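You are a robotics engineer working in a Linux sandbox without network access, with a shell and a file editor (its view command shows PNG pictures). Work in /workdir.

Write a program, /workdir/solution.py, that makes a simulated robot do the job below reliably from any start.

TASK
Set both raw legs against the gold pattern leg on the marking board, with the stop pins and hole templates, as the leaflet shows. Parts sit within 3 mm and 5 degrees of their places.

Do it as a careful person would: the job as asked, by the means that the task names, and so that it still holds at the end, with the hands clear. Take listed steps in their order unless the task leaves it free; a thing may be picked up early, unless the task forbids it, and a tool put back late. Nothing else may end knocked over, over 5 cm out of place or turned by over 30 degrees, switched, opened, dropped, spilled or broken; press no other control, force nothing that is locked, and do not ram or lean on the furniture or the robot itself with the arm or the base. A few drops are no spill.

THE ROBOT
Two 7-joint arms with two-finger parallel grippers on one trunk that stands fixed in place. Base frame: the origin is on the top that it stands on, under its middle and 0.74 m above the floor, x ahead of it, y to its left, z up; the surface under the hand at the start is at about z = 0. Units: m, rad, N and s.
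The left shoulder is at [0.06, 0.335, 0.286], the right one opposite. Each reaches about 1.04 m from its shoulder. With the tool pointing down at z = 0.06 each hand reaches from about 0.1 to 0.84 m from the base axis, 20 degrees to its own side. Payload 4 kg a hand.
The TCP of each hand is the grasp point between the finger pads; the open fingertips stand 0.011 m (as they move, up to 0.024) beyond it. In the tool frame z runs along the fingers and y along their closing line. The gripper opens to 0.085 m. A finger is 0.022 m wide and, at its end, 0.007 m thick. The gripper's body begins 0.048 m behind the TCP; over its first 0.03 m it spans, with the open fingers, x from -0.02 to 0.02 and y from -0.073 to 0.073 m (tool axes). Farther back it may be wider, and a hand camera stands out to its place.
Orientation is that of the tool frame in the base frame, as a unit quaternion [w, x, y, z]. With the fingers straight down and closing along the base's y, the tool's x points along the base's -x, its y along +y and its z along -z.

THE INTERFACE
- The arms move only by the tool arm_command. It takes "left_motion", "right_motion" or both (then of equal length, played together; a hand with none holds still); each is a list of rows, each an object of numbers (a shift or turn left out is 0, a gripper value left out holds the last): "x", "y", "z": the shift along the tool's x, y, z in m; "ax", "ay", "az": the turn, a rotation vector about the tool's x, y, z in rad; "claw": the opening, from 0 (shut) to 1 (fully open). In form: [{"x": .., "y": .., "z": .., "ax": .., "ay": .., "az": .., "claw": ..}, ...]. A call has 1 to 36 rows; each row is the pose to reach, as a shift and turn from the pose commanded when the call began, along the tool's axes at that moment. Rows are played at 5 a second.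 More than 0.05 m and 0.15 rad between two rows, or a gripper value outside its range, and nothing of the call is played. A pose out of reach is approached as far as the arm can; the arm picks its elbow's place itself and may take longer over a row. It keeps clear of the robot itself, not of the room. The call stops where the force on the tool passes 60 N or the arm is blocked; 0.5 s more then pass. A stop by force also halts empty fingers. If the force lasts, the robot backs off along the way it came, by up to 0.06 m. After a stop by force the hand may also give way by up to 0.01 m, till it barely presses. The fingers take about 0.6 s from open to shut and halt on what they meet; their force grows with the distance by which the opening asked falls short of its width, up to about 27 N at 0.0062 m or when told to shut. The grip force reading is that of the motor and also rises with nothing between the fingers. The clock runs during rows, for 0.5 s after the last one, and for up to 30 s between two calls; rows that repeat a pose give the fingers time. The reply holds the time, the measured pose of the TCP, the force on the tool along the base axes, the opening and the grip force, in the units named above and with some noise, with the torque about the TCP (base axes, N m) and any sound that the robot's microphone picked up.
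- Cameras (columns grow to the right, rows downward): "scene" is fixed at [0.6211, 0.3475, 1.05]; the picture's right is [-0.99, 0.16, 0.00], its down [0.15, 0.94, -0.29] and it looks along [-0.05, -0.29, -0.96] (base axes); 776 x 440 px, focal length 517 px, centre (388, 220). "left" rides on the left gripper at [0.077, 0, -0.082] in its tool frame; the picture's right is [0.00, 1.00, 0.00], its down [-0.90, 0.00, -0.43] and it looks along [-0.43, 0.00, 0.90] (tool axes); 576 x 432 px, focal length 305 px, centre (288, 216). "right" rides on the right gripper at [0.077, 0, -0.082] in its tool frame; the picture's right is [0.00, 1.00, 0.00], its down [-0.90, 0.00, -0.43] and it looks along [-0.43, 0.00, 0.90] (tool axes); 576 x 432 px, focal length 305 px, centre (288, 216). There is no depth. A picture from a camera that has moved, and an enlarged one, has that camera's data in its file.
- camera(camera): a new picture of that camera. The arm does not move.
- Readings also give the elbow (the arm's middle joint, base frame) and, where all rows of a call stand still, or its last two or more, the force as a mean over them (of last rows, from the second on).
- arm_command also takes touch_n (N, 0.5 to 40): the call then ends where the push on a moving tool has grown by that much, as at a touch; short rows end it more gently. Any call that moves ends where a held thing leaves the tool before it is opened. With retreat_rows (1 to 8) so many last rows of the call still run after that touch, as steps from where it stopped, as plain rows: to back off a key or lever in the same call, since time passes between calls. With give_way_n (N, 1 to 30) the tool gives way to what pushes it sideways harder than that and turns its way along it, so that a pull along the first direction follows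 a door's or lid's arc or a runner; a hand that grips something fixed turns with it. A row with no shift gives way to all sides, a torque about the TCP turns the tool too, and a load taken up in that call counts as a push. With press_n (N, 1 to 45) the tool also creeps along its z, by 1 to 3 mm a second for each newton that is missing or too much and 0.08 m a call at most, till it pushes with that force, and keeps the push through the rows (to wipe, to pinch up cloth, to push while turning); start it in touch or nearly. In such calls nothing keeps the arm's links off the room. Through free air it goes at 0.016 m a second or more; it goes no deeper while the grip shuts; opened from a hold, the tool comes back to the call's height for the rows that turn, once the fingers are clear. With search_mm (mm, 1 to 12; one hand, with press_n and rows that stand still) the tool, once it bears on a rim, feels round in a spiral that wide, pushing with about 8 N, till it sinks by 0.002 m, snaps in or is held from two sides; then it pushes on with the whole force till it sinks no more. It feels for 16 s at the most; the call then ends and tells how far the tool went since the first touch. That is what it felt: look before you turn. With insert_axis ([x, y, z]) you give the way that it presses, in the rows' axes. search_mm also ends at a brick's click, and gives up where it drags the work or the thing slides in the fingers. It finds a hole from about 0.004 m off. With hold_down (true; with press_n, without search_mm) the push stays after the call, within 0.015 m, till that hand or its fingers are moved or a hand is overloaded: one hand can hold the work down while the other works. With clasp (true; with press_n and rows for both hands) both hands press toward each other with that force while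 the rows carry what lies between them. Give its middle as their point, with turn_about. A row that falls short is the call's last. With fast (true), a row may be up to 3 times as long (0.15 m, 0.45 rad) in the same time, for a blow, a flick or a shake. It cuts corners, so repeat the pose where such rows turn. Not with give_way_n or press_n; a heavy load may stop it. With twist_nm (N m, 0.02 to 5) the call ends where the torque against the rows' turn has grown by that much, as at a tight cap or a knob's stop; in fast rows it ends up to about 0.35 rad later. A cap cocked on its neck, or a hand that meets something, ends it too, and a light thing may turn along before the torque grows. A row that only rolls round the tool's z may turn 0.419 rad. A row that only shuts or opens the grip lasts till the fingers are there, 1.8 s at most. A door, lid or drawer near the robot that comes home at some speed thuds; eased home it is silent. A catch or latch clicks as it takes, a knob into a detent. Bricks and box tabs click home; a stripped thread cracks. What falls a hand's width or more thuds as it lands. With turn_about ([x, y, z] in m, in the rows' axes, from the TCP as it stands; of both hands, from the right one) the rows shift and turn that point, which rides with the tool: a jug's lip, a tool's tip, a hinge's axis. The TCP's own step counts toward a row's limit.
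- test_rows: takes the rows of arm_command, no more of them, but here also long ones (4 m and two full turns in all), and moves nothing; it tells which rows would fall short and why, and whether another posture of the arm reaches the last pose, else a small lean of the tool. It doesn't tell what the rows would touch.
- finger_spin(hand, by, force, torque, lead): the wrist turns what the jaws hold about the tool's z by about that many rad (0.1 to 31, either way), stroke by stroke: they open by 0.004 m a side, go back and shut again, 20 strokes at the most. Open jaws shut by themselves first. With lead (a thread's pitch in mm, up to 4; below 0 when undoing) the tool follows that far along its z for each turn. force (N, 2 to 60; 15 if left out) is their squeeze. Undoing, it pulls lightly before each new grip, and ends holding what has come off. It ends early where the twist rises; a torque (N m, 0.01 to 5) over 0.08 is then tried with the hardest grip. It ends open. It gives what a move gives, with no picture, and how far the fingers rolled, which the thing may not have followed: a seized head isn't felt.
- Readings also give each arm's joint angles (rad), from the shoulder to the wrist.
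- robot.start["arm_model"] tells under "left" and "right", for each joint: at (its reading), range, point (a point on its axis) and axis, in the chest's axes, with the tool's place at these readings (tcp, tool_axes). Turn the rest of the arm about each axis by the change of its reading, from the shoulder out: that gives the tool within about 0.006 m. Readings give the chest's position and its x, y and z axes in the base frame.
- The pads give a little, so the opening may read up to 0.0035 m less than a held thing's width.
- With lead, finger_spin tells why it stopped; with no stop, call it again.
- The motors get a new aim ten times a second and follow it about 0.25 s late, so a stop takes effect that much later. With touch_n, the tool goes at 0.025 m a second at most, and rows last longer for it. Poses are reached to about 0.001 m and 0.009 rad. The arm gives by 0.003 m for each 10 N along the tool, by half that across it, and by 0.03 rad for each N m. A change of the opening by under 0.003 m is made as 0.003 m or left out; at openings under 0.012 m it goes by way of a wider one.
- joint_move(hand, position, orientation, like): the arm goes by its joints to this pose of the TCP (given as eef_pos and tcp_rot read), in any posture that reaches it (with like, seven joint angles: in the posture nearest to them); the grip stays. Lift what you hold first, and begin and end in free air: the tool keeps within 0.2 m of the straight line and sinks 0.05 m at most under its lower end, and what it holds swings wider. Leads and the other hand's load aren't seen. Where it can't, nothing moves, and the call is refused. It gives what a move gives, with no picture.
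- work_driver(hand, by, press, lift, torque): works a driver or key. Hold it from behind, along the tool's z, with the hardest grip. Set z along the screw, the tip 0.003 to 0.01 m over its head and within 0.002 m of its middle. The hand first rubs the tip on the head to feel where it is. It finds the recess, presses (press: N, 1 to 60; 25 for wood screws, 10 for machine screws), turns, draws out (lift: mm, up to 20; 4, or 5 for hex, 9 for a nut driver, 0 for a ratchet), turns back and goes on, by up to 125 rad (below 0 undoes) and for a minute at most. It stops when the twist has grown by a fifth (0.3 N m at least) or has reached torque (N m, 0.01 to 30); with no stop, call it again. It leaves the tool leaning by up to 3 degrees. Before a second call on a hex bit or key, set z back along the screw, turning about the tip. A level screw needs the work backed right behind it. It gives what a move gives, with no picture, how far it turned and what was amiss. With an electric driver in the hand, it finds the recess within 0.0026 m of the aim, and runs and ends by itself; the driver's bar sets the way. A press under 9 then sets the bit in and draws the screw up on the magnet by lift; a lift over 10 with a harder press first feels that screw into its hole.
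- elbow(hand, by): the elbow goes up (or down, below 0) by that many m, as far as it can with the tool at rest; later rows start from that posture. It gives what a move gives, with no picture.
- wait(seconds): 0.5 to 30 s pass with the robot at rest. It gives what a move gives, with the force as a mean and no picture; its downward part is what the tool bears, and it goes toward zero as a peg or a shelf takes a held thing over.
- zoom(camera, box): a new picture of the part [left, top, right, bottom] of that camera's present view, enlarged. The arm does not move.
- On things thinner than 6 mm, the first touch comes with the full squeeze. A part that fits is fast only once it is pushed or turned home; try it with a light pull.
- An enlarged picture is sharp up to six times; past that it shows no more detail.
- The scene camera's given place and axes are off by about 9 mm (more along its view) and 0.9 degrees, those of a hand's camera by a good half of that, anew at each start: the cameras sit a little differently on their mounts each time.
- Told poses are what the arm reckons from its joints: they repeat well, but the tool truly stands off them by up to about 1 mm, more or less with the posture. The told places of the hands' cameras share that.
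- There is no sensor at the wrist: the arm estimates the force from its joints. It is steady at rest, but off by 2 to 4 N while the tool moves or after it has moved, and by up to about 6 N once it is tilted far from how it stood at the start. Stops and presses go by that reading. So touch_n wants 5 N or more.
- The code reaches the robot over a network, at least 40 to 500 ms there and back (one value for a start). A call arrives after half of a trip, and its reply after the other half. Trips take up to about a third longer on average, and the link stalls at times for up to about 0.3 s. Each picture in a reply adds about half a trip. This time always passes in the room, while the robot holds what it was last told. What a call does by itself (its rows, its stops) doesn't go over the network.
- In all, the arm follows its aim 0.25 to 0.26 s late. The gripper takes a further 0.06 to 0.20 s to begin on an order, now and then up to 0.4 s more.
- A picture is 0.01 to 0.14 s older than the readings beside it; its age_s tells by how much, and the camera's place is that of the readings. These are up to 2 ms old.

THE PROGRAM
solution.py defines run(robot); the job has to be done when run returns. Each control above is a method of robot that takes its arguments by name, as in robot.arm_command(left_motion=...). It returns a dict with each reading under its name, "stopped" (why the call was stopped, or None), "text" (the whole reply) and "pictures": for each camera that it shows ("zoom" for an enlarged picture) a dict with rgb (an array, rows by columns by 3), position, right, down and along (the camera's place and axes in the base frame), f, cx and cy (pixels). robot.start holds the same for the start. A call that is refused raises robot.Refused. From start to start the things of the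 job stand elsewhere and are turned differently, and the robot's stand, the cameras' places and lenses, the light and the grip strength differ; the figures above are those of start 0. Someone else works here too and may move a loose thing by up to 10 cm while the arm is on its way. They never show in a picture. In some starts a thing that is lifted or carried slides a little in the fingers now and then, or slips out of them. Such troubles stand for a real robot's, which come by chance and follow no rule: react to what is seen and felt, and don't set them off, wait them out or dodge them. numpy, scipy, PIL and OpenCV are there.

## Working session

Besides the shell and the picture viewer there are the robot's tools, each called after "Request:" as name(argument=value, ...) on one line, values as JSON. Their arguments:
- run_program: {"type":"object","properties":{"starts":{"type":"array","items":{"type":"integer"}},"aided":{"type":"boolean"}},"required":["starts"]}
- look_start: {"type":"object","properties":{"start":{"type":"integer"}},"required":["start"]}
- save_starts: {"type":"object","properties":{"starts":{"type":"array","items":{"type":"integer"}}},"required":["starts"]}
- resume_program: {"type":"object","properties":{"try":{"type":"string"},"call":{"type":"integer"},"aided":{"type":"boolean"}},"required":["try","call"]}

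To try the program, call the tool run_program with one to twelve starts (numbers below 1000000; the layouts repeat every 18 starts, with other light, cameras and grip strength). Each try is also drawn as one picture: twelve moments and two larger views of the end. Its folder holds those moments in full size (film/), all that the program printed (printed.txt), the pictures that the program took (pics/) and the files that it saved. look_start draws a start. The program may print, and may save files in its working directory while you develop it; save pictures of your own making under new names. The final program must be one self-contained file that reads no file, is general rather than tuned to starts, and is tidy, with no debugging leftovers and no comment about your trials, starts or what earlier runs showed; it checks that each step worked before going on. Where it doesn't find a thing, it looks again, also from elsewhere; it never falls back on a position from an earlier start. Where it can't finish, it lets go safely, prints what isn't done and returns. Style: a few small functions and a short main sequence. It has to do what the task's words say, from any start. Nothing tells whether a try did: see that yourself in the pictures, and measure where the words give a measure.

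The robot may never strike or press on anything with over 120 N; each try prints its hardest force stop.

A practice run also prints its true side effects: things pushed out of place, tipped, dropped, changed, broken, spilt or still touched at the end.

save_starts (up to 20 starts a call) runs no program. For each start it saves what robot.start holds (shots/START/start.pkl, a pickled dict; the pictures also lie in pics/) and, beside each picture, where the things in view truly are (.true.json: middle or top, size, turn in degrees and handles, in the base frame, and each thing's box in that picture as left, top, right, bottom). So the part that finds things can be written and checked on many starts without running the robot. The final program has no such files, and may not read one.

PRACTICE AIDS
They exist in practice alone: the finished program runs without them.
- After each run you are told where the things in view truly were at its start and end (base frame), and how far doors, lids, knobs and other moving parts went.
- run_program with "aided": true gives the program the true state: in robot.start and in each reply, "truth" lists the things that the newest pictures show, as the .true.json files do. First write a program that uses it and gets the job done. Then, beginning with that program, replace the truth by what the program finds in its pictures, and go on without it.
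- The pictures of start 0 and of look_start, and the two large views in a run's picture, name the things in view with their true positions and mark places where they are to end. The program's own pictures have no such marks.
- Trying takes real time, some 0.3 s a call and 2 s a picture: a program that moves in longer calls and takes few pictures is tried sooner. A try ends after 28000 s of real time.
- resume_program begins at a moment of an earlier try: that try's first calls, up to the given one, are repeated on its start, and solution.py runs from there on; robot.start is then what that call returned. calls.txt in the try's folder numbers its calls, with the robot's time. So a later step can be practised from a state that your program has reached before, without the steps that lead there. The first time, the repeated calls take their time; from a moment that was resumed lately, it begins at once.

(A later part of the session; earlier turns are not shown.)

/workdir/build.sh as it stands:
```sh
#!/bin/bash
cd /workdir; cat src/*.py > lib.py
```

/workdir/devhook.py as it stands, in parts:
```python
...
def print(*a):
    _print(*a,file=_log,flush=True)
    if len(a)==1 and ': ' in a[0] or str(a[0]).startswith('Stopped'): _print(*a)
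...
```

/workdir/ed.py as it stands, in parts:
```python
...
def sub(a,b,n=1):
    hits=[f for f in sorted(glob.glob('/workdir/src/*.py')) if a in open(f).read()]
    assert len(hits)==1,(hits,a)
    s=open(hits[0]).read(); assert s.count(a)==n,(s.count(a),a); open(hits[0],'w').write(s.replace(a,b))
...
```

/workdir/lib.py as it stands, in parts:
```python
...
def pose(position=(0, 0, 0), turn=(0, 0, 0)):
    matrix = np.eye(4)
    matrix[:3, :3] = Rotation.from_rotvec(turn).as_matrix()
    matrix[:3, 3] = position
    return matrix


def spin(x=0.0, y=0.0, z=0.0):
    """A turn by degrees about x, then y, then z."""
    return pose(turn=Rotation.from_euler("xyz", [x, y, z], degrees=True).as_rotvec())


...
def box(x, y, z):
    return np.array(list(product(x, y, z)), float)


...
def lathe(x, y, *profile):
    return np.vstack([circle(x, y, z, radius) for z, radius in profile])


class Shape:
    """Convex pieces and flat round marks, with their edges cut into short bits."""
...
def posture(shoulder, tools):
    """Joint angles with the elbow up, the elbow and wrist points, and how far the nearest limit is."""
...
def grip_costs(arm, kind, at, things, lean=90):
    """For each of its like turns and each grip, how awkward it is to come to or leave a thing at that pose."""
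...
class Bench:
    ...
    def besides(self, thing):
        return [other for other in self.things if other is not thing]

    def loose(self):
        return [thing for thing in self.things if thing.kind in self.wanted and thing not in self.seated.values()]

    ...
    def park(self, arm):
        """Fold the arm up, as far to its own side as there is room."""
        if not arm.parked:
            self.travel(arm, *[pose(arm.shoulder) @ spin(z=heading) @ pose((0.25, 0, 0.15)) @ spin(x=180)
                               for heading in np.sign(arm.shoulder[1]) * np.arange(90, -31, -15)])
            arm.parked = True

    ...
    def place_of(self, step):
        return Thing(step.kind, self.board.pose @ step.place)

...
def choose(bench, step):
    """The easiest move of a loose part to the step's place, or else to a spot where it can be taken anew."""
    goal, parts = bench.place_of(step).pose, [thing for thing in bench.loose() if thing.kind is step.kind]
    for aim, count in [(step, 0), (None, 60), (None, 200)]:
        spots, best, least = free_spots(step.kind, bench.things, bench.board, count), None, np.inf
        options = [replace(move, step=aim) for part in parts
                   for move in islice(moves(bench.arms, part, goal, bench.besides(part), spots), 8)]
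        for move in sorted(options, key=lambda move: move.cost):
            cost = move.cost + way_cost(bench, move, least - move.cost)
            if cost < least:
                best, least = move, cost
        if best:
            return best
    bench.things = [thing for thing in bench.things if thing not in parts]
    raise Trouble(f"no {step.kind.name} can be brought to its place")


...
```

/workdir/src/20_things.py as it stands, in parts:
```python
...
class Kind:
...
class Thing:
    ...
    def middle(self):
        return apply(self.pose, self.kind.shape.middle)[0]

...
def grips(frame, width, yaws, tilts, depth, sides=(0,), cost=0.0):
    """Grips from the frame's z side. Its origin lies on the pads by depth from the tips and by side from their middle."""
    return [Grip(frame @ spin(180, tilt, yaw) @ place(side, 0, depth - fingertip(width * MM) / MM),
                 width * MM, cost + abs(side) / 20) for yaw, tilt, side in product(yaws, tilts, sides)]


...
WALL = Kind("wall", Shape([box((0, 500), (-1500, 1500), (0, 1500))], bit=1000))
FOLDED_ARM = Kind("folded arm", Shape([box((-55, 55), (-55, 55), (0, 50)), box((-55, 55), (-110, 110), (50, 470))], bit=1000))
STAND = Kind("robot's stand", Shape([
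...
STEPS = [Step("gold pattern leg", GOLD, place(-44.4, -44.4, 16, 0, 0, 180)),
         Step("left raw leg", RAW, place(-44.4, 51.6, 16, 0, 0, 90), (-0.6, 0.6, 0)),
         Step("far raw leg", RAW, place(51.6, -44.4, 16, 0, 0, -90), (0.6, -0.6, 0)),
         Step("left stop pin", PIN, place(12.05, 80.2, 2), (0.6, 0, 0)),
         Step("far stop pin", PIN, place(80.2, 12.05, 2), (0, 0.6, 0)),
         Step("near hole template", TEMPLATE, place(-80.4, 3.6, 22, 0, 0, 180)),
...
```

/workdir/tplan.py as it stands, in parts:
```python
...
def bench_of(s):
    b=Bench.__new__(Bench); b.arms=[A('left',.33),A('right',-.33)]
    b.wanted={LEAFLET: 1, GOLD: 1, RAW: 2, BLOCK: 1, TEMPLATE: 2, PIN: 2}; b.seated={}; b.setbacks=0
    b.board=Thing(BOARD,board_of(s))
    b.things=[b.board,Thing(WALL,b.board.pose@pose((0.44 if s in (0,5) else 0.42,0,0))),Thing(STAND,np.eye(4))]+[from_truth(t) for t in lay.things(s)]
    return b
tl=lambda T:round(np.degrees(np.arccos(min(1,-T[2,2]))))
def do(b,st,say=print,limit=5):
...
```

```bash
cd /workdir && export OMP_NUM_THREADS=1 && ./build.sh && (python3 tplan.py 0 1 2 3 4 5 6 7 8 > /tmp/tp_a.txt 2>&1 &  python3 tplan.py 9 10 11 12 13 14 15 16 17 > /tmp/tp_b.txt 2>&1; wait); cat /tmp/tp_a.txt /tmp/tp_b.txt
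```

```text
== layout 0 [0.556 0.005]
   gold pattern leg     direct left  cost 3.7 tilt 0/0 w16 way (12, 47, 19) t 0.1 
   left raw leg         detour left  cost 29.9 tilt 45/45 w16 way (17, 32, 15) t 1.7 DRAG 59
   left raw leg         direct left  cost 5.7 tilt 0/0 w16 way (21, 47, 27) t 0.2 
   far raw leg          detour left  cost 38.5 tilt 60/60 w16 way (18, 32, 17) t 1.0 DRAG 200
   far raw leg          direct left  cost 6.2 tilt 0/0 w16 way (22, 72, 46) t 0.7 
   left stop pin        direct left  cost 3.5 tilt 0/0 w16 way (18, 63, 32) t 0.6 
   far stop pin         direct right cost 3.8 tilt 0/0 w16 way (22, 63, 45) t 0.7 
   near hole template   direct right cost 4.0 tilt 0/0 w42 way (14, 53, 17) t 0.1 
   right hole template  direct right cost 4.6 tilt 15/15 w42 way (21, 53, 34) t 0.3 
== layout 1 [0.337 0.018]
   gold pattern leg     direct left  cost 3.6 tilt 0/0 w16 way (12, 46, 22) t 0.2 
   left raw leg         direct right cost 6.2 tilt 0/0 w16 way (19, 46, 28) t 0.3 
   far raw leg          direct left  cost 6.0 tilt 15/15 w16 way (24, 47, 42) t 0.3 
   left stop pin        direct left  cost 3.9 tilt 15/15 w16 way (28, 62, 49) t 0.8 
   far stop pin         direct left  cost 4.8 tilt 15/15 w16 way (25, 58, 44) t 0.5 
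   near hole template   direct right cost 5.5 tilt 15/15 w42 way (39, 53, 65) t 2.6 
   right hole template  direct right cost 5.5 tilt 15/15 w42 way (26, 53, 49) t 0.4 
== layout 2 [ 0.313 -0.171]
   gold pattern leg     direct right cost 4.1 tilt 15/15 w16 way (16, 47, 30) t 0.1 
   left raw leg         direct left  cost 5.5 tilt 15/15 w16 way (25, 47, 30) t 0.3 
   far raw leg          direct right cost 7.5 tilt 0/0 w16 way (29, 47, 40) t 0.2 
   left stop pin        direct left  cost 5.1 tilt 30/30 w16 way (27, 37, 39) t 0.7 
   far stop pin         direct right cost 4.0 tilt 15/15 w16 way (27, 37, 46) t 0.4 
   near hole template   detour right cost 20.3 tilt 0/0 w42 way (35, 32, 53) t 0.9 
   near hole template   direct left  cost 4.4 tilt 0/0 w42 way (36, 53, 44) t 0.4 
== layout 3 [ 0.354 -0.114]
   gold pattern leg     direct right cost 4.2 tilt 0/0 w16 way (20, 47, 32) t 0.1 
   left raw leg         direct right cost 5.5 tilt 0/0 w16 way (13, 47, 25) t 0.1 
   left stop pin        direct left  cost 3.5 tilt 15/15 w16 way (21, 37, 38) t 0.6 
   far stop pin         direct left  cost 4.3 tilt 30/30 w16 way (21, 37, 27) t 0.2 
   near hole template   direct right cost 6.5 tilt 15/15 w42 way (51, 53, 109) t 1.4 
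   right hole template  direct right cost 6.9 tilt 45/45 w42 way (19, 54, 53) t 0.3 
== layout 4 [ 0.346 -0.158]
   gold pattern leg     direct right cost 4.3 tilt 0/0 w16 way (21, 47, 35) t 0.1 
   left raw leg         direct left  cost 5.7 tilt 15/15 w16 way (26, 47, 35) t 0.3 
   far raw leg          direct left  cost 6.2 tilt 15/15 w16 way (22, 47, 38) t 0.2 
   left stop pin        direct left  cost 3.7 tilt 15/15 w16 way (20, 37, 35) t 0.4 
   far stop pin         direct left  cost 4.0 tilt 15/15 w16 way (20, 62, 35) t 0.3 
   near hole template   detour right cost 20.8 tilt 0/0 w42 way (37, 32, 48) t 5.7 
   near hole template   direct left  cost 4.4 tilt 0/0 w42 way (24, 53, 35) t 0.3 
   right hole template  detour right cost 21.1 tilt 30/30 w42 way (24, 31, 29) t 0.9 
   right hole template  direct right cost 4.7 tilt 0/0 w42 way (15, 54, 38) t 0.2 
== layout 5 [ 0.508 -0.043]
   gold pattern leg     direct left  cost 4.0 tilt 0/0 w16 way (24, 47, 27) t 0.2 
   left raw leg         direct left  cost 9.3 tilt 15/15 w16 way (17, 46, 23) t 0.1 
   far raw leg          detour right cost 32.4 tilt 45/45 w16 way (22, 32, 27) t 1.8 DRAG 59
   far raw leg          direct left  cost 6.1 tilt 15/15 w16 way (24, 72, 54) t 1.1 
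   left stop pin        direct right cost 3.3 tilt 0/0 w16 way (13, 63, 25) t 0.4 
   far stop pin         direct right cost 3.8 tilt 0/0 w16 way (29, 38, 41) t 0.5 
   near hole template   direct right cost 4.6 tilt 0/0 w42 way (22, 53, 28) t 0.2 
   right hole template  direct right cost 10.4 tilt 0/0 w42 way (28, 53, 56) t 0.5 
== layout 6 [ 0.292 -0.148]
   gold pattern leg     direct right cost 4.7 tilt 0/0 w16 way (32, 47, 45) t 0.2 
   left raw leg         direct left  cost 5.3 tilt 15/15 w16 way (15, 47, 23) t 0.4 
   far raw leg          direct right cost 6.1 tilt 15/15 w16 way (22, 47, 32) t 0.2 
   left stop pin        direct left  cost 4.9 tilt 30/30 w16 way (27, 40, 40) t 0.8 
   far stop pin         direct left  cost 4.6 tilt 30/30 w16 way (27, 56, 35) t 0.4 
   near hole template   detour right cost 20.8 tilt 15/15 w42 way (45, 56, 57) t 1.7 
   near hole template   direct left  cost 4.1 tilt 0/0 w42 way (17, 53, 32) t 0.2 
   right hole template  detour right cost 22.2 tilt 30/30 w42 way (22, 31, 26) t 2.0 
   right hole template  direct right cost 5.1 tilt 0/0 w42 way (24, 53, 51) t 0.2 
== layout 7 [ 0.303 -0.028]
   gold pattern leg     direct right cost 4.2 tilt 0/0 w16 way (29, 47, 40) t 0.2 
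   left raw leg         direct right cost 5.5 tilt 15/15 w16 way (21, 47, 31) t 0.2 
   far raw leg          direct left  cost 7.1 tilt 0/0 w16 way (31, 46, 39) t 0.3 
   left stop pin        direct left  cost 3.6 tilt 15/15 w16 way (18, 62, 38) t 0.5 
   far stop pin         direct left  cost 4.6 tilt 30/30 w16 way (21, 62, 38) t 0.3 
   near hole template   direct right cost 6.0 tilt 15/15 w42 way (55, 53, 82) t 1.2 
   right hole template  detour right cost 19.6 tilt 30/30 w18 way (24, 31, 41) t 0.9 
   right hole template  direct left  cost 3.3 tilt 0/0 w42 way (11, 53, 16) t 0.1 
== layout 8 [ 0.346 -0.043]
   gold pattern leg     direct right cost 4.2 tilt 0/0 w16 way (20, 47, 34) t 0.1 
   left raw leg         direct right cost 5.5 tilt 15/15 w16 way (24, 47, 31) t 0.3 
   far raw leg          direct left  cost 6.6 tilt 15/15 w16 way (25, 47, 41) t 0.1 
   left stop pin        direct left  cost 3.4 tilt 0/0 w16 way (17, 38, 35) t 0.7 
   far stop pin         direct left  cost 3.2 tilt 0/0 w16 way (14, 63, 26) t 0.2 
   near hole template   direct left  cost 4.6 tilt 0/0 w42 way (39, 54, 45) t 0.3 
   right hole template  direct right cost 7.5 tilt 45/45 w42 way (26, 54, 54) t 0.2 
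== layout 9 [0.35  0.011]
   gold pattern leg     direct right cost 3.7 tilt 0/0 w16 way (14, 47, 25) t 0.1 
   left raw leg         direct right cost 6.2 tilt 0/0 w16 way (30, 47, 39) t 1.1 
   far raw leg          direct left  cost 5.9 tilt 15/15 w16 way (20, 47, 37) t 0.2 
   left stop pin        direct left  cost 3.9 tilt 15/15 w16 way (27, 62, 46) t 0.7 
   far stop pin         detour right cost 26.7 tilt 15/75 w16 way (31, 56, 37) t 3.2 
   far stop pin         direct left  cost 3.3 tilt 0/0 w16 way (15, 38, 24) t 0.3 
   near hole template   direct right cost 5.2 tilt 0/0 w42 way (47, 53, 64) t 1.5 
   right hole template  direct left  cost 7.3 tilt 30/30 w42 way (25, 54, 33) t 0.1 
== layout 10 [0.317 0.101]
   gold pattern leg     direct right cost 3.8 tilt 0/0 w16 way (14, 47, 22) t 0.1 
   left raw leg         direct left  cost 5.7 tilt 0/0 w16 way (16, 47, 34) t 0.3 
   far raw leg          direct left  cost 8.1 tilt 0/0 w16 way (41, 46, 59) t 0.5 
   left stop pin        direct right cost 4.0 tilt 15/15 w16 way (22, 62, 45) t 0.7 
   far stop pin         direct left  cost 4.3 tilt 15/15 w16 way (36, 38, 47) t 0.5 
   near hole template   direct left  cost 5.1 tilt 0/0 w42 way (25, 53, 47) t 2.0 
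   right hole template  direct left  cost 5.1 tilt 15/15 w42 way (33, 53, 34) t 0.2 
== layout 11 [ 0.283 -0.24 ]
   gold pattern leg     direct right cost 4.3 tilt 15/15 w16 way (17, 46, 34) t 0.1 
   left raw leg         direct left  cost 6.3 tilt 0/0 w16 way (33, 47, 35) t 0.7 
   far raw leg          direct right cost 7.2 tilt 15/15 w16 way (35, 47, 48) t 0.3 
   left stop pin        direct left  cost 4.5 tilt 30/30 w16 way (19, 37, 35) t 0.5 
   far stop pin         direct left  cost 5.4 tilt 30/30 w16 way (32, 62, 45) t 0.2 
   near hole template   NONE t 5
== layout 12 [0.351 0.016]
   gold pattern leg     direct left  cost 3.7 tilt 0/0 w16 way (12, 47, 20) t 0.1 
   left raw leg         direct left  cost 5.7 tilt 15/15 w16 way (36, 47, 42) t 0.6 
   far raw leg          direct left  cost 7.2 tilt 15/15 w16 way (30, 47, 48) t 0.2 
   left stop pin        direct right cost 3.7 tilt 15/15 w16 way (17, 62, 32) t 0.7 
   far stop pin         direct left  cost 4.0 tilt 15/15 w16 way (24, 62, 41) t 0.3 
   near hole template   direct left  cost 6.7 tilt 30/30 w42 way (24, 54, 44) t 0.8 
   right hole template  detour left  cost 19.4 tilt 30/30 w42 way (14, 56, 16) t 0.8 
   right hole template  direct left  cost 3.4 tilt 0/0 w42 way (12, 53, 17) t 0.1 
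== layout 13 [ 0.339 -0.198]
   gold pattern leg     direct right cost 4.4 tilt 0/0 w16 way (28, 47, 41) t 0.2 
   left raw leg         direct right cost 5.4 tilt 15/15 w16 way (18, 47, 29) t 0.2 
   far raw leg          direct right cost 5.6 tilt 15/15 w16 way (14, 47, 30) t 0.1 
   left stop pin        direct left  cost 3.8 tilt 15/15 w16 way (24, 37, 38) t 0.5 
   far stop pin         direct left  cost 4.2 tilt 30/30 w16 way (16, 37, 25) t 0.3 
   near hole template   detour right cost 19.8 tilt 0/0 w42 way (36, 32, 44) t 2.2 
   near hole template   direct left  cost 4.2 tilt 0/0 w42 way (34, 54, 40) t 0.4 
   right hole template  detour right cost 18.8 tilt 15/15 w42 way (10, 31, 12) t 0.8 
   right hole template  direct right cost 4.8 tilt 0/0 w42 way (38, 53, 52) t 0.9 
== layout 14 [ 0.371 -0.134]
   gold pattern leg     direct right cost 3.8 tilt 0/0 w16 way (18, 47, 30) t 0.1 
   left raw leg         direct left  cost 5.5 tilt 15/15 w16 way (21, 46, 27) t 0.4 
   far raw leg          direct left  cost 6.4 tilt 15/15 w16 way (27, 47, 45) t 0.3 
   left stop pin        direct left  cost 3.7 tilt 15/15 w16 way (26, 37, 39) t 0.5 
   far stop pin         direct left  cost 5.0 tilt 30/30 w16 way (23, 64, 37) t 0.3 
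   near hole template   detour right cost 20.4 tilt 15/15 w42 way (23, 32, 17) t 6.3 
   near hole template   direct left  cost 5.6 tilt 30/30 w42 way (29, 54, 41) t 1.8 
   right hole template  detour right cost 19.5 tilt 15/15 w42 way (9, 31, 16) t 0.8 
   right hole template  direct right cost 4.8 tilt 0/0 w42 way (15, 53, 30) t 0.1 
== layout 15 [ 0.344 -0.243]
   gold pattern leg     direct right cost 4.0 tilt 15/15 w16 way (20, 47, 32) t 0.1 
   left raw leg         direct left  cost 5.2 tilt 15/15 w16 way (11, 47, 20) t 0.1 
   far raw leg          direct right cost 6.8 tilt 15/15 w16 way (32, 47, 44) t 0.4 
   left stop pin        direct left  cost 4.5 tilt 30/30 w16 way (24, 59, 39) t 0.3 
   far stop pin         NONE t 0
   near hole template   detour right cost 20.2 tilt 0/0 w42 way (32, 56, 51) t 1.7 
   near hole template   direct left  cost 3.9 tilt 0/0 w42 way (20, 53, 29) t 0.2 
   right hole template  direct right cost 5.2 tilt 0/0 w42 way (31, 53, 52) t 0.6 
== layout 16 [ 0.34  -0.073]
   gold pattern leg     direct right cost 3.9 tilt 0/0 w16 way (17, 46, 31) t 0.1 
   left raw leg         direct left  cost 5.5 tilt 15/15 w16 way (33, 47, 37) t 0.3 
   far raw leg          direct right cost 7.1 tilt 15/15 w16 way (34, 47, 43) t 0.5 
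   left stop pin        direct left  cost 3.8 tilt 15/15 w16 way (25, 37, 34) t 0.4 
   far stop pin         direct right cost 9.1 tilt 45/45 w16 way (44, 41, 72) t 0.9 
   near hole template   direct right cost 5.7 tilt 0/0 w42 way (56, 53, 74) t 1.5 
   right hole template  direct right cost 5.4 tilt 15/15 w42 way (34, 53, 54) t 0.9 
== layout 17 [ 0.362 -0.195]
   gold pattern leg     direct right cost 4.2 tilt 0/0 w16 way (22, 47, 36) t 0.3 
   left raw leg         direct right cost 5.3 tilt 15/15 w16 way (23, 47, 30) t 0.2 
   far raw leg          direct left  cost 6.9 tilt 0/0 w16 way (22, 46, 34) t 0.1 
   left stop pin        direct right cost 3.7 tilt 15/15 w16 way (23, 37, 41) t 0.4 
   far stop pin         direct right cost 8.6 tilt 45/45 w16 way (35, 38, 55) t 0.5 
   near hole template   detour right cost 19.7 tilt 0/0 w42 way (11, 32, 8) t 5.3 
   near hole template   detour right cost 20.4 tilt 0/0 w42 way (8, 32, 9) t 5.7 
   near hole template   detour right cost 19.7 tilt 0/0 w42 way (7, 32, 8) t 5.5 
   near hole template   detour right cost 20.0 tilt 0/0 w42 way (28, 56, 46) t 5.5 
   near hole template   direct left  cost 4.5 tilt 0/0 w42 way (27, 53, 36) t 0.3 
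   right hole template  direct right cost 5.7 tilt 15/15 w42 way (34, 53, 55) t 0.3 
```

```bash
cd /workdir && export OMP_NUM_THREADS=1 && cat > t10.py <<'E'
from tplan import *
import sys
np.set_printoptions(precision=2,suppress=True,linewidth=200)
s=int(sys.argv[1]); k=int(sys.argv[2])
b=bench_of(s)
for st in STEPS[:k]:
    if any(p.kind is st.kind for p in b.loose()): do(b,st,say=lambda *a:None)
st=STEPS[k]; goal=b.place_of(st).pose
print('goal',goal[:3,3])
for t in b.things: print(t.kind.name,t.middle.round(3))
for arm in b.arms:
    c=grip_costs(arm,st.kind,goal,b.things,st.kind.lean)
    print(arm.side,'goal grips',np.isfinite(c).sum(),np.sort(c.ravel())[:5])
    for i in np.argsort(c.ravel())[:5]:
        if np.isfinite(c.ravel()[i]):
            g=st.kind.grips[i%len(st.kind.grips)]; T=goal@g.pose; print('    w',g.width,'tilt',tl(T),'z',T[:3,2],'x',T[:3,0],'own',g.cost, 'slack',posture(arm.shoulder,T[None])[3],posture(arm.shoulder,T[None])[0])
    for p in b.loose():
        if p.kind is st.kind:
            c2=grip_costs(arm,st.kind,p.pose,b.besides(p)); print('   take',p.middle,np.isfinite(c2).sum(),np.sort(c2.ravel())[:4],'both',np.sort((c+c2).ravel())[:4])
E
python3 t10.py 11 5; python3 t10.py 15 4; python3 t10.py 17 5
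```

```text
goal [ 0.2  -0.24  0.02]
marking board [ 0.28 -0.24  0.01]
wall [ 0.95 -0.24  0.75]
robot's stand [-0.06  0.    0.5 ]
gold pattern leg [ 0.24 -0.28  0.1 ]
hole template [ 0.05 -0.49  0.01]
hole template [ 0.43 -0.57  0.01]
leaflet [ 0.55 -0.13  0.13]
pin block [ 0.23 -0.48  0.01]
raw leg [ 0.24 -0.19  0.1 ]
raw leg [ 0.34 -0.28  0.1 ]
stop pin [ 0.29 -0.16  0.03]
stop pin [ 0.36 -0.23  0.03]
left goal grips 0 [inf inf inf inf inf]
   take [ 0.05 -0.49  0.01] 0 [inf inf inf inf] both [inf inf inf inf]
   take [ 0.43 -0.57  0.01] 0 [inf inf inf inf] both [inf inf inf inf]
right goal grips 0 [inf inf inf inf inf]
   take [ 0.05 -0.49  0.01] 10 [2.04 2.17 2.22 2.32] both [inf inf inf inf]
   take [ 0.43 -0.57  0.01] 46 [1.11 1.11 1.11 1.16] both [inf inf inf inf]
goal [ 0.42 -0.23  0.  ]
marking board [ 0.34 -0.24  0.01]
wall [ 1.01 -0.24  0.75]
robot's stand [-0.06  0.    0.5 ]
gold pattern leg [ 0.3  -0.29  0.1 ]
hole template [ 0.47 -0.54  0.01]
hole template [ 0.47 -0.64  0.01]
leaflet [ 0.6  -0.24  0.13]
pin block [ 0.16 -0.39  0.01]
raw leg [ 0.3  -0.19  0.1 ]
raw leg [ 0.4  -0.29  0.1 ]
stop pin [ 0.19 -0.31  0.01]
stop pin [ 0.36 -0.16  0.03]
left goal grips 80 [1.09 1.09 1.09 1.1  1.1 ]
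    w 0.016 tilt 30 z [ 0.5  -0.   -0.87] x [0.87 0.   0.5 ] own 4.0 slack [0.67] [[-1.24  0.94  0.    1.26  0.66  0.87 -1.65]]
    w 0.016 tilt 30 z [ 0.5  -0.   -0.87] x [0.87 0.   0.5 ] own 4.0 slack [0.67] [[-1.24  0.94  0.    1.26  0.66  0.87 -1.65]]
    w 0.016 tilt 30 z [-0.5  -0.   -0.87] x [ 0.87 -0.   -0.5 ] own 4.0 slack [-0.3] [[-0.81  1.49  0.    0.   -0.41  2.   -0.92]]
    w 0.016 tilt 30 z [ 0.5  -0.   -0.87] x [0.87 0.   0.5 ] own 4.0 slack [0.67] [[-1.24  0.94  0.    1.26  0.66  0.87 -1.65]]
    w 0.016 tilt 30 z [-0.5  -0.   -0.87] x [ 0.87 -0.   -0.5 ] own 4.0 slack [-0.3] [[-0.81  1.49  0.    0.   -0.41  2.   -0.92]]
   take [ 0.19 -0.31  0.01] 0 [inf inf inf inf] both [inf inf inf inf]
right goal grips 120 [1.09 1.1  1.12 1.13 1.14]
    w 0.016 tilt 30 z [-0.5  -0.   -0.87] x [ 0.87 -0.   -0.5 ] own 4.0 slack [0.62] [[0.18 0.84 0.   1.48 0.09 1.33 0.14]]
    w 0.016 tilt 30 z [-0.5  -0.   -0.87] x [ 0.87 -0.   -0.5 ] own 4.0 slack [0.62] [[0.18 0.84 0.   1.48 0.09 1.33 0.14]]
    w 0.016 tilt 30 z [-0.5  -0.   -0.87] x [ 0.87 -0.   -0.5 ] own 4.0 slack [0.62] [[0.18 0.84 0.   1.48 0.09 1.33 0.14]]
    w 0.016 tilt 30 z [-0.5  -0.   -0.87] x [ 0.87 -0.   -0.5 ] own 4.0 slack [0.62] [[0.18 0.84 0.   1.48 0.09 1.33 0.14]]
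    w 0.016 tilt 30 z [-0.5  -0.   -0.87] x [ 0.87 -0.   -0.5 ] own 4.0 slack [0.62] [[0.18 0.84 0.   1.48 0.09 1.33 0.14]]
   take [ 0.19 -0.31  0.01] 0 [inf inf inf inf] both [inf inf inf inf]
goal [ 0.28 -0.19  0.02]
marking board [ 0.36 -0.2   0.01]
wall [ 1.03 -0.2   0.75]
robot's stand [-0.06  0.    0.5 ]
gold pattern leg [ 0.32 -0.24  0.1 ]
hole template [ 0.17 -0.56  0.01]
hole template [ 0.48 -0.52  0.01]
leaflet [ 0.66 -0.09  0.13]
pin block [ 0.27 -0.41  0.01]
raw leg [ 0.32 -0.14  0.1 ]
raw leg [ 0.41 -0.24  0.1 ]
stop pin [ 0.37 -0.12  0.03]
stop pin [ 0.44 -0.18  0.03]
left goal grips 3 [1.34 1.44 1.44  inf  inf]
    w 0.042 tilt 0 z [ 0.  0. -1.] x [-1.  0.  0.] own 4.0 slack [0.71] [[-1.17  0.86  0.    1.37  0.    0.91  1.97]]
    w 0.042 tilt 0 z [ 0.  0. -1.] x [-1.  0.  0.] own 0.0 slack [0.7] [[-1.17  0.87  0.    1.38  0.    0.9   1.97]]
    w 0.042 tilt 0 z [ 0.  0. -1.] x [-1.  0.  0.] own 2.0 slack [0.7] [[-1.17  0.86  0.    1.37  0.    0.9   1.97]]
   take [ 0.17 -0.56  0.01] 0 [inf inf inf inf] both [inf inf inf inf]
   take [ 0.48 -0.52  0.01] 0 [inf inf inf inf] both [inf inf inf inf]
right goal grips 3 [2.19 2.29 2.3   inf  inf]
    w 0.042 tilt 0 z [ 0.  0. -1.] x [-1.  0.  0.] own 4.0 slack [0.05] [[ 0.56  0.42  0.    2.43  0.    0.29 -2.58]]
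    w 0.042 tilt 0 z [ 0.  0. -1.] x [-1.  0.  0.] own 2.0 slack [0.04] [[ 0.56  0.43  0.    2.44  0.    0.27 -2.58]]
    w 0.042 tilt 0 z [ 0.  0. -1.] x [-1.  0.  0.] own 0.0 slack [0.04] [[ 0.56  0.44  0.    2.44  0.    0.26 -2.58]]
   take [ 0.17 -0.56  0.01] 18 [1.54 1.57 1.61 1.64] both [inf inf inf inf]
   take [ 0.48 -0.52  0.01] 38 [1.05 1.11 1.11 1.13] both [3.24 3.42 3.52  inf]
```

```bash
cd /workdir && export OMP_NUM_THREADS=1 && cp -r src src_ctx8 && cat ed.py && python3 - <<'E'
from ed import *
sub('''FOLDED_ARM = Kind("folded arm", Shape([box((-55, 55), (-55, 55), (0, 50)), box((-55, 55), (-110, 110), (50, 470))], bit=1000))''',
'''FOLDED_ARM = Kind("folded arm", Shape([lathe(0, 0, (0, 60), (470, 60))], bit=1000))''')
sub("pose((0.25, 0, 0.15))","pose((0.32, 0, 0.15))")
sub('''        if best:
            return best
''','''        if best:
            return best
        for move in options:
            move.arm.tried.append(move.goal @ move.grip.pose)
''')
E
./build.sh; (python3 tplan.py 2 4 6 11 13 > /tmp/tp_a.txt 2>&1 &  python3 tplan.py 14 15 17 9 > /tmp/tp_b.txt 2>&1; wait); cat /tmp/tp_a.txt /tmp/tp_b.txt | grep -v leg
```

```text
import glob
def sub(a,b,n=1):
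    hits=[f for f in sorted(glob.glob('/workdir/src/*.py')) if a in open(f).read()]
    assert len(hits)==1,(hits,a)
    s=open(hits[0]).read(); assert s.count(a)==n,(s.count(a),a); open(hits[0],'w').write(s.replace(a,b))
def cut(a,z,b):
    """replace from a up to (not including) z"""
    hits=[f for f in sorted(glob.glob('/workdir/src/*.py')) if a in open(f).read()]
    assert len(hits)==1,(hits,a)
    s=open(hits[0]).read(); assert s.count(a)==1; i=s.index(a); j=s.index(z,i+1) if z else len(s); open(hits[0],'w').write(s[:i]+b+s[j:])
== layout 2 [ 0.313 -0.171]
   left stop pin        direct left  cost 4.7 tilt 15/15 w16 way (27, 37, 42) t 0.8 
   far stop pin         direct right cost 4.0 tilt 15/15 w16 way (27, 37, 46) t 0.3 
   near hole template   detour right cost 20.6 tilt 15/15 w18 way (13, 32, 20) t 1.1 
   near hole template   direct left  cost 4.9 tilt 15/15 w42 way (40, 53, 51) t 0.4 
== layout 4 [ 0.346 -0.158]
   left stop pin        direct left  cost 3.7 tilt 15/15 w16 way (20, 37, 35) t 0.5 
   far stop pin         direct left  cost 3.7 tilt 15/15 w16 way (21, 62, 34) t 0.3 
   near hole template   detour right cost 19.8 tilt 0/0 w42 way (35, 32, 49) t 5.6 
   near hole template   direct left  cost 4.2 tilt 15/15 w42 way (36, 53, 38) t 0.4 
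   right hole template  detour right cost 20.5 tilt 30/30 w42 way (22, 31, 31) t 0.8 
   right hole template  direct right cost 4.8 tilt 0/0 w42 way (31, 53, 51) t 0.6 
== layout 6 [ 0.292 -0.148]
   left stop pin        direct left  cost 4.9 tilt 30/30 w16 way (27, 40, 40) t 0.7 
   far stop pin         direct left  cost 4.6 tilt 30/30 w16 way (27, 56, 35) t 0.5 
   near hole template   detour right cost 20.5 tilt 15/15 w42 way (52, 32, 55) t 1.9 
   near hole template   direct left  cost 4.1 tilt 15/15 w42 way (21, 53, 29) t 0.2 
   right hole template  detour left  cost 22.8 tilt 30/30 w18 way (39, 56, 54) t 1.0 
   right hole template  direct left  cost 4.4 tilt 0/0 w42 way (26, 53, 38) t 0.3 
== layout 11 [ 0.283 -0.24 ]
   left stop pin        direct left  cost 4.5 tilt 30/30 w16 way (19, 37, 35) t 0.5 
   far stop pin         direct left  cost 5.1 tilt 30/30 w16 way (32, 62, 45) t 0.2 
   near hole template   detour right cost 20.6 tilt 15/15 w42 way (40, 56, 62) t 2.3 
   near hole template   direct left  cost 4.0 tilt 0/0 w42 way (19, 54, 30) t 0.2 
   right hole template  direct right cost 6.2 tilt 30/30 w42 way (41, 54, 71) t 0.8 
== layout 13 [ 0.339 -0.198]
   left stop pin        direct left  cost 3.8 tilt 15/15 w16 way (24, 37, 38) t 0.5 
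   far stop pin         direct left  cost 4.2 tilt 30/30 w16 way (16, 37, 25) t 0.3 
   near hole template   detour right cost 19.7 tilt 0/0 w42 way (36, 32, 44) t 2.3 
   near hole template   direct left  cost 4.2 tilt 15/15 w42 way (33, 53, 37) t 0.4 
   right hole template  detour right cost 18.8 tilt 15/15 w42 way (10, 31, 12) t 0.8 
   right hole template  direct right cost 4.8 tilt 0/0 w42 way (38, 53, 52) t 0.9 
== layout 14 [ 0.371 -0.134]
   left stop pin        direct left  cost 3.7 tilt 15/15 w16 way (26, 37, 39) t 0.5 
   far stop pin         direct left  cost 4.6 tilt 15/15 w16 way (24, 58, 38) t 0.3 
   near hole template   detour left  cost 20.6 tilt 15/15 w18 way (30, 57, 40) t 6.1 
   near hole template   direct left  cost 4.3 tilt 0/0 w42 way (28, 53, 39) t 0.4 
   right hole template  direct right cost 5.7 tilt 0/0 w42 way (37, 54, 57) t 0.4 
== layout 15 [ 0.344 -0.243]
   left stop pin        direct left  cost 4.5 tilt 30/30 w16 way (24, 59, 39) t 0.4 
   far stop pin         detour left  cost 30.8 tilt 0/0 w16 way (32, 32, 42) t 3.0 
   far stop pin         direct right cost 7.8 tilt 45/45 w16 way (20, 41, 33) t 0.3 
   near hole template   detour right cost 20.3 tilt 0/0 w42 way (39, 56, 60) t 1.8 
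   near hole template   direct left  cost 4.1 tilt 0/0 w42 way (23, 53, 31) t 0.2 
   right hole template  direct right cost 5.2 tilt 0/0 w42 way (31, 53, 52) t 0.6 
== layout 17 [ 0.362 -0.195]
   left stop pin        direct right cost 3.7 tilt 15/15 w16 way (23, 37, 41) t 0.5 
   far stop pin         direct right cost 8.6 tilt 45/45 w16 way (35, 38, 55) t 0.5 
   near hole template   detour right cost 20.9 tilt 0/0 w42 way (20, 32, 19) t 5.5 
   near hole template   direct left  cost 5.9 tilt 30/30 w42 way (20, 54, 37) t 0.2 
   right hole template  direct right cost 5.7 tilt 15/15 w42 way (34, 53, 55) t 0.3 
== layout 9 [0.35  0.011]
   left stop pin        direct left  cost 3.9 tilt 15/15 w16 way (27, 62, 46) t 0.7 
   far stop pin         detour right cost 26.3 tilt 15/75 w16 way (30, 56, 35) t 3.1 
   far stop pin         direct left  cost 3.1 tilt 0/0 w16 way (15, 38, 23) t 0.3 
   near hole template   direct right cost 5.2 tilt 0/0 w42 way (47, 53, 64) t 1.5 
   right hole template  direct left  cost 6.2 tilt 30/30 w42 way (25, 54, 33) t 0.1 
```

```bash
cd /workdir && export OMP_NUM_THREADS=1 && python3 - <<'E'
from ed import *
sub('''Shape([lathe(0, 0, (0, 60), (470, 60))], bit=1000))''','''Shape([box((-56, 56), (-56, 56), (0, 470))], bit=1000))''')
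E
./build.sh; python3 - <<'E'
from lib import *
sh=np.array([.06,-.33,.286])
for out in (.25,.3,.32,.35):
    T=pose(sh)@spin(z=-90)@pose((out,0,.15))@spin(x=180); j,e,w,s=posture(sh,T[None]); print(out,j.round(2),e.round(3),s)
E
(python3 tplan.py 2 6 11 13 > /tmp/tp_a.txt 2>&1 &  python3 tplan.py 15 17 > /tmp/tp_b.txt 2>&1; wait); cat /tmp/tp_a.txt /tmp/tp_b.txt | grep -v leg; grep -h "travel" runs/027_start29/log.txt | head -12
```

```text
0.25 [[-1.57 -0.15 -0.    1.58 -0.    1.71  0.  ]] [[ 0.06  -0.268  0.702]] [0.24134054]
0.3 [[-1.57 -0.03 -0.    1.48 -0.    1.69  0.  ]] [[ 0.06  -0.318  0.707]] [0.25528209]
0.32 [[-1.57  0.02  0.    1.43 -0.    1.69  0.  ]] [[ 0.06  -0.338  0.707]] [0.25560095]
0.35 [[-1.57  0.09  0.    1.35 -0.    1.7   0.  ]] [[ 0.06  -0.368  0.705]] [0.25029615]
== layout 2 [ 0.313 -0.171]
   left stop pin        direct left  cost 4.7 tilt 30/30 w16 way (27, 37, 39) t 0.8 
   far stop pin         direct right cost 4.0 tilt 15/15 w16 way (27, 37, 46) t 0.3 
   near hole template   detour right cost 20.7 tilt 15/15 w18 way (13, 32, 20) t 1.1 
   near hole template   direct left  cost 5.0 tilt 15/15 w42 way (40, 53, 51) t 0.5 
== layout 6 [ 0.292 -0.148]
   left stop pin        direct left  cost 4.9 tilt 30/30 w16 way (27, 40, 40) t 0.7 
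   far stop pin         direct left  cost 4.6 tilt 30/30 w16 way (27, 56, 35) t 0.5 
   near hole template   detour right cost 20.7 tilt 0/0 w42 way (45, 32, 59) t 1.7 
   near hole template   direct left  cost 4.3 tilt 15/15 w42 way (34, 53, 38) t 0.3 
   right hole template  detour right cost 21.7 tilt 30/30 w42 way (18, 56, 31) t 0.9 
   right hole template  direct right cost 4.8 tilt 0/0 w42 way (23, 53, 50) t 0.4 
== layout 11 [ 0.283 -0.24 ]
   left stop pin        direct left  cost 4.5 tilt 30/30 w16 way (19, 37, 35) t 0.6 
   far stop pin         direct left  cost 5.1 tilt 30/30 w16 way (32, 62, 45) t 0.2 
   near hole template   NONE t 6
== layout 13 [ 0.339 -0.198]
   left stop pin        direct left  cost 3.8 tilt 15/15 w16 way (24, 37, 38) t 0.5 
   far stop pin         direct left  cost 4.2 tilt 30/30 w16 way (16, 37, 25) t 0.3 
   near hole template   detour right cost 20.0 tilt 0/0 w42 way (38, 32, 41) t 1.6 
   near hole template   direct left  cost 3.8 tilt 0/0 w42 way (17, 53, 27) t 0.2 
   right hole template  detour right cost 18.7 tilt 15/15 w42 way (11, 32, 13) t 0.8 
   right hole template  direct right cost 4.8 tilt 0/0 w42 way (37, 53, 53) t 0.9 
== layout 15 [ 0.344 -0.243]
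   left stop pin        direct left  cost 4.5 tilt 30/30 w16 way (24, 59, 39) t 0.3 
   far stop pin         NONE t 0
   near hole template   detour right cost 20.3 tilt 0/0 w42 way (35, 56, 54) t 1.9 
   near hole template   direct left  cost 4.0 tilt 0/0 w42 way (22, 53, 30) t 0.2 
   right hole template  direct right cost 5.2 tilt 0/0 w42 way (31, 53, 52) t 0.6 
== layout 17 [ 0.362 -0.195]
   left stop pin        direct right cost 3.7 tilt 15/15 w16 way (23, 37, 41) t 0.4 
   far stop pin         direct right cost 8.6 tilt 45/45 w16 way (35, 38, 55) t 0.5 
   near hole template   detour right cost 20.0 tilt 0/0 w42 way (33, 56, 52) t 5.7 
   near hole template   direct left  cost 4.3 tilt 15/15 w42 way (27, 53, 32) t 0.3 
   right hole template  direct right cost 5.7 tilt 15/15 w42 way (34, 53, 55) t 0.3 
  travel left [403. 126. 348.] tilt 0 elbow 3 j [ 0.6  0.2  0.   1.5 -0.   1.4 -1.9] t 30.0 call 7 cpu 0.0
  travel right [  60. -580.  436.] tilt 0 elbow 3 j [-1.6 -0.1 -0.   1.6 -0.   1.7  0. ] t 38.4 call 13 cpu 0.1
  travel left [ 398. -158.  360.] tilt 0 elbow 6 j [ 1.   0.8 -0.   0.6  0.   1.8 -1.7] t 43.7 call 16 cpu 0.0
  travel left [  43. -147.  384.] tilt 15 elbow 13 j [ 1.7  0.4 -0.1  1.2  0.3  1.5  1.7] t 58.4 call 23 cpu 0.1
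  travel left [ 60. 580. 436.] tilt 0 elbow 3 j [-1.6 -0.1 -0.   1.6 -0.   1.7  0. ] t 78.4 call 35 cpu 0.3
  travel right [ 230. -134.  361.] tilt 0 elbow 3 j [ 0.8 -0.1 -0.   1.8 -0.   1.5  1.3] t 91.2 call 41 cpu 0.2
  travel right [ 316. -371.  361.] tilt 0 elbow 9 j [-0.1 -0.1  0.1  1.8  0.   1.5 -1.2] t 103.1 call 48 cpu 0.1
  travel right [ 515. -196.  321.] tilt 30 elbow 4 j [ 0.6  0.4  0.   1.4  0.5  1.4 -1.8] t 109.6 call 53 cpu 0.0
  travel right [ 465. -196.  320.] tilt 30 elbow 6 j [ 0.7  0.3 -0.   1.6  0.5  1.4 -1.9] t 121.1 call 61 cpu 0.0
  travel right [ 304. -488.  320.] tilt 30 elbow 8 j [ 0.1 -0.1  0.1  2.   0.5  1.3 -1.9] t 132.9 call 70 cpu 0.1
  travel right [240.  73. 321.] tilt 30 elbow 7 j [ 1.5  0.4 -0.   1.5  0.5  1.5 -1.9] t 145.4 call 77 cpu 0.1
  travel right [  60. -580.  436.] tilt 0 elbow 3 j [-1.6 -0.1 -0.   1.6 -0.   1.7  0. ] t 167.0 call 88 cpu 0.4
```

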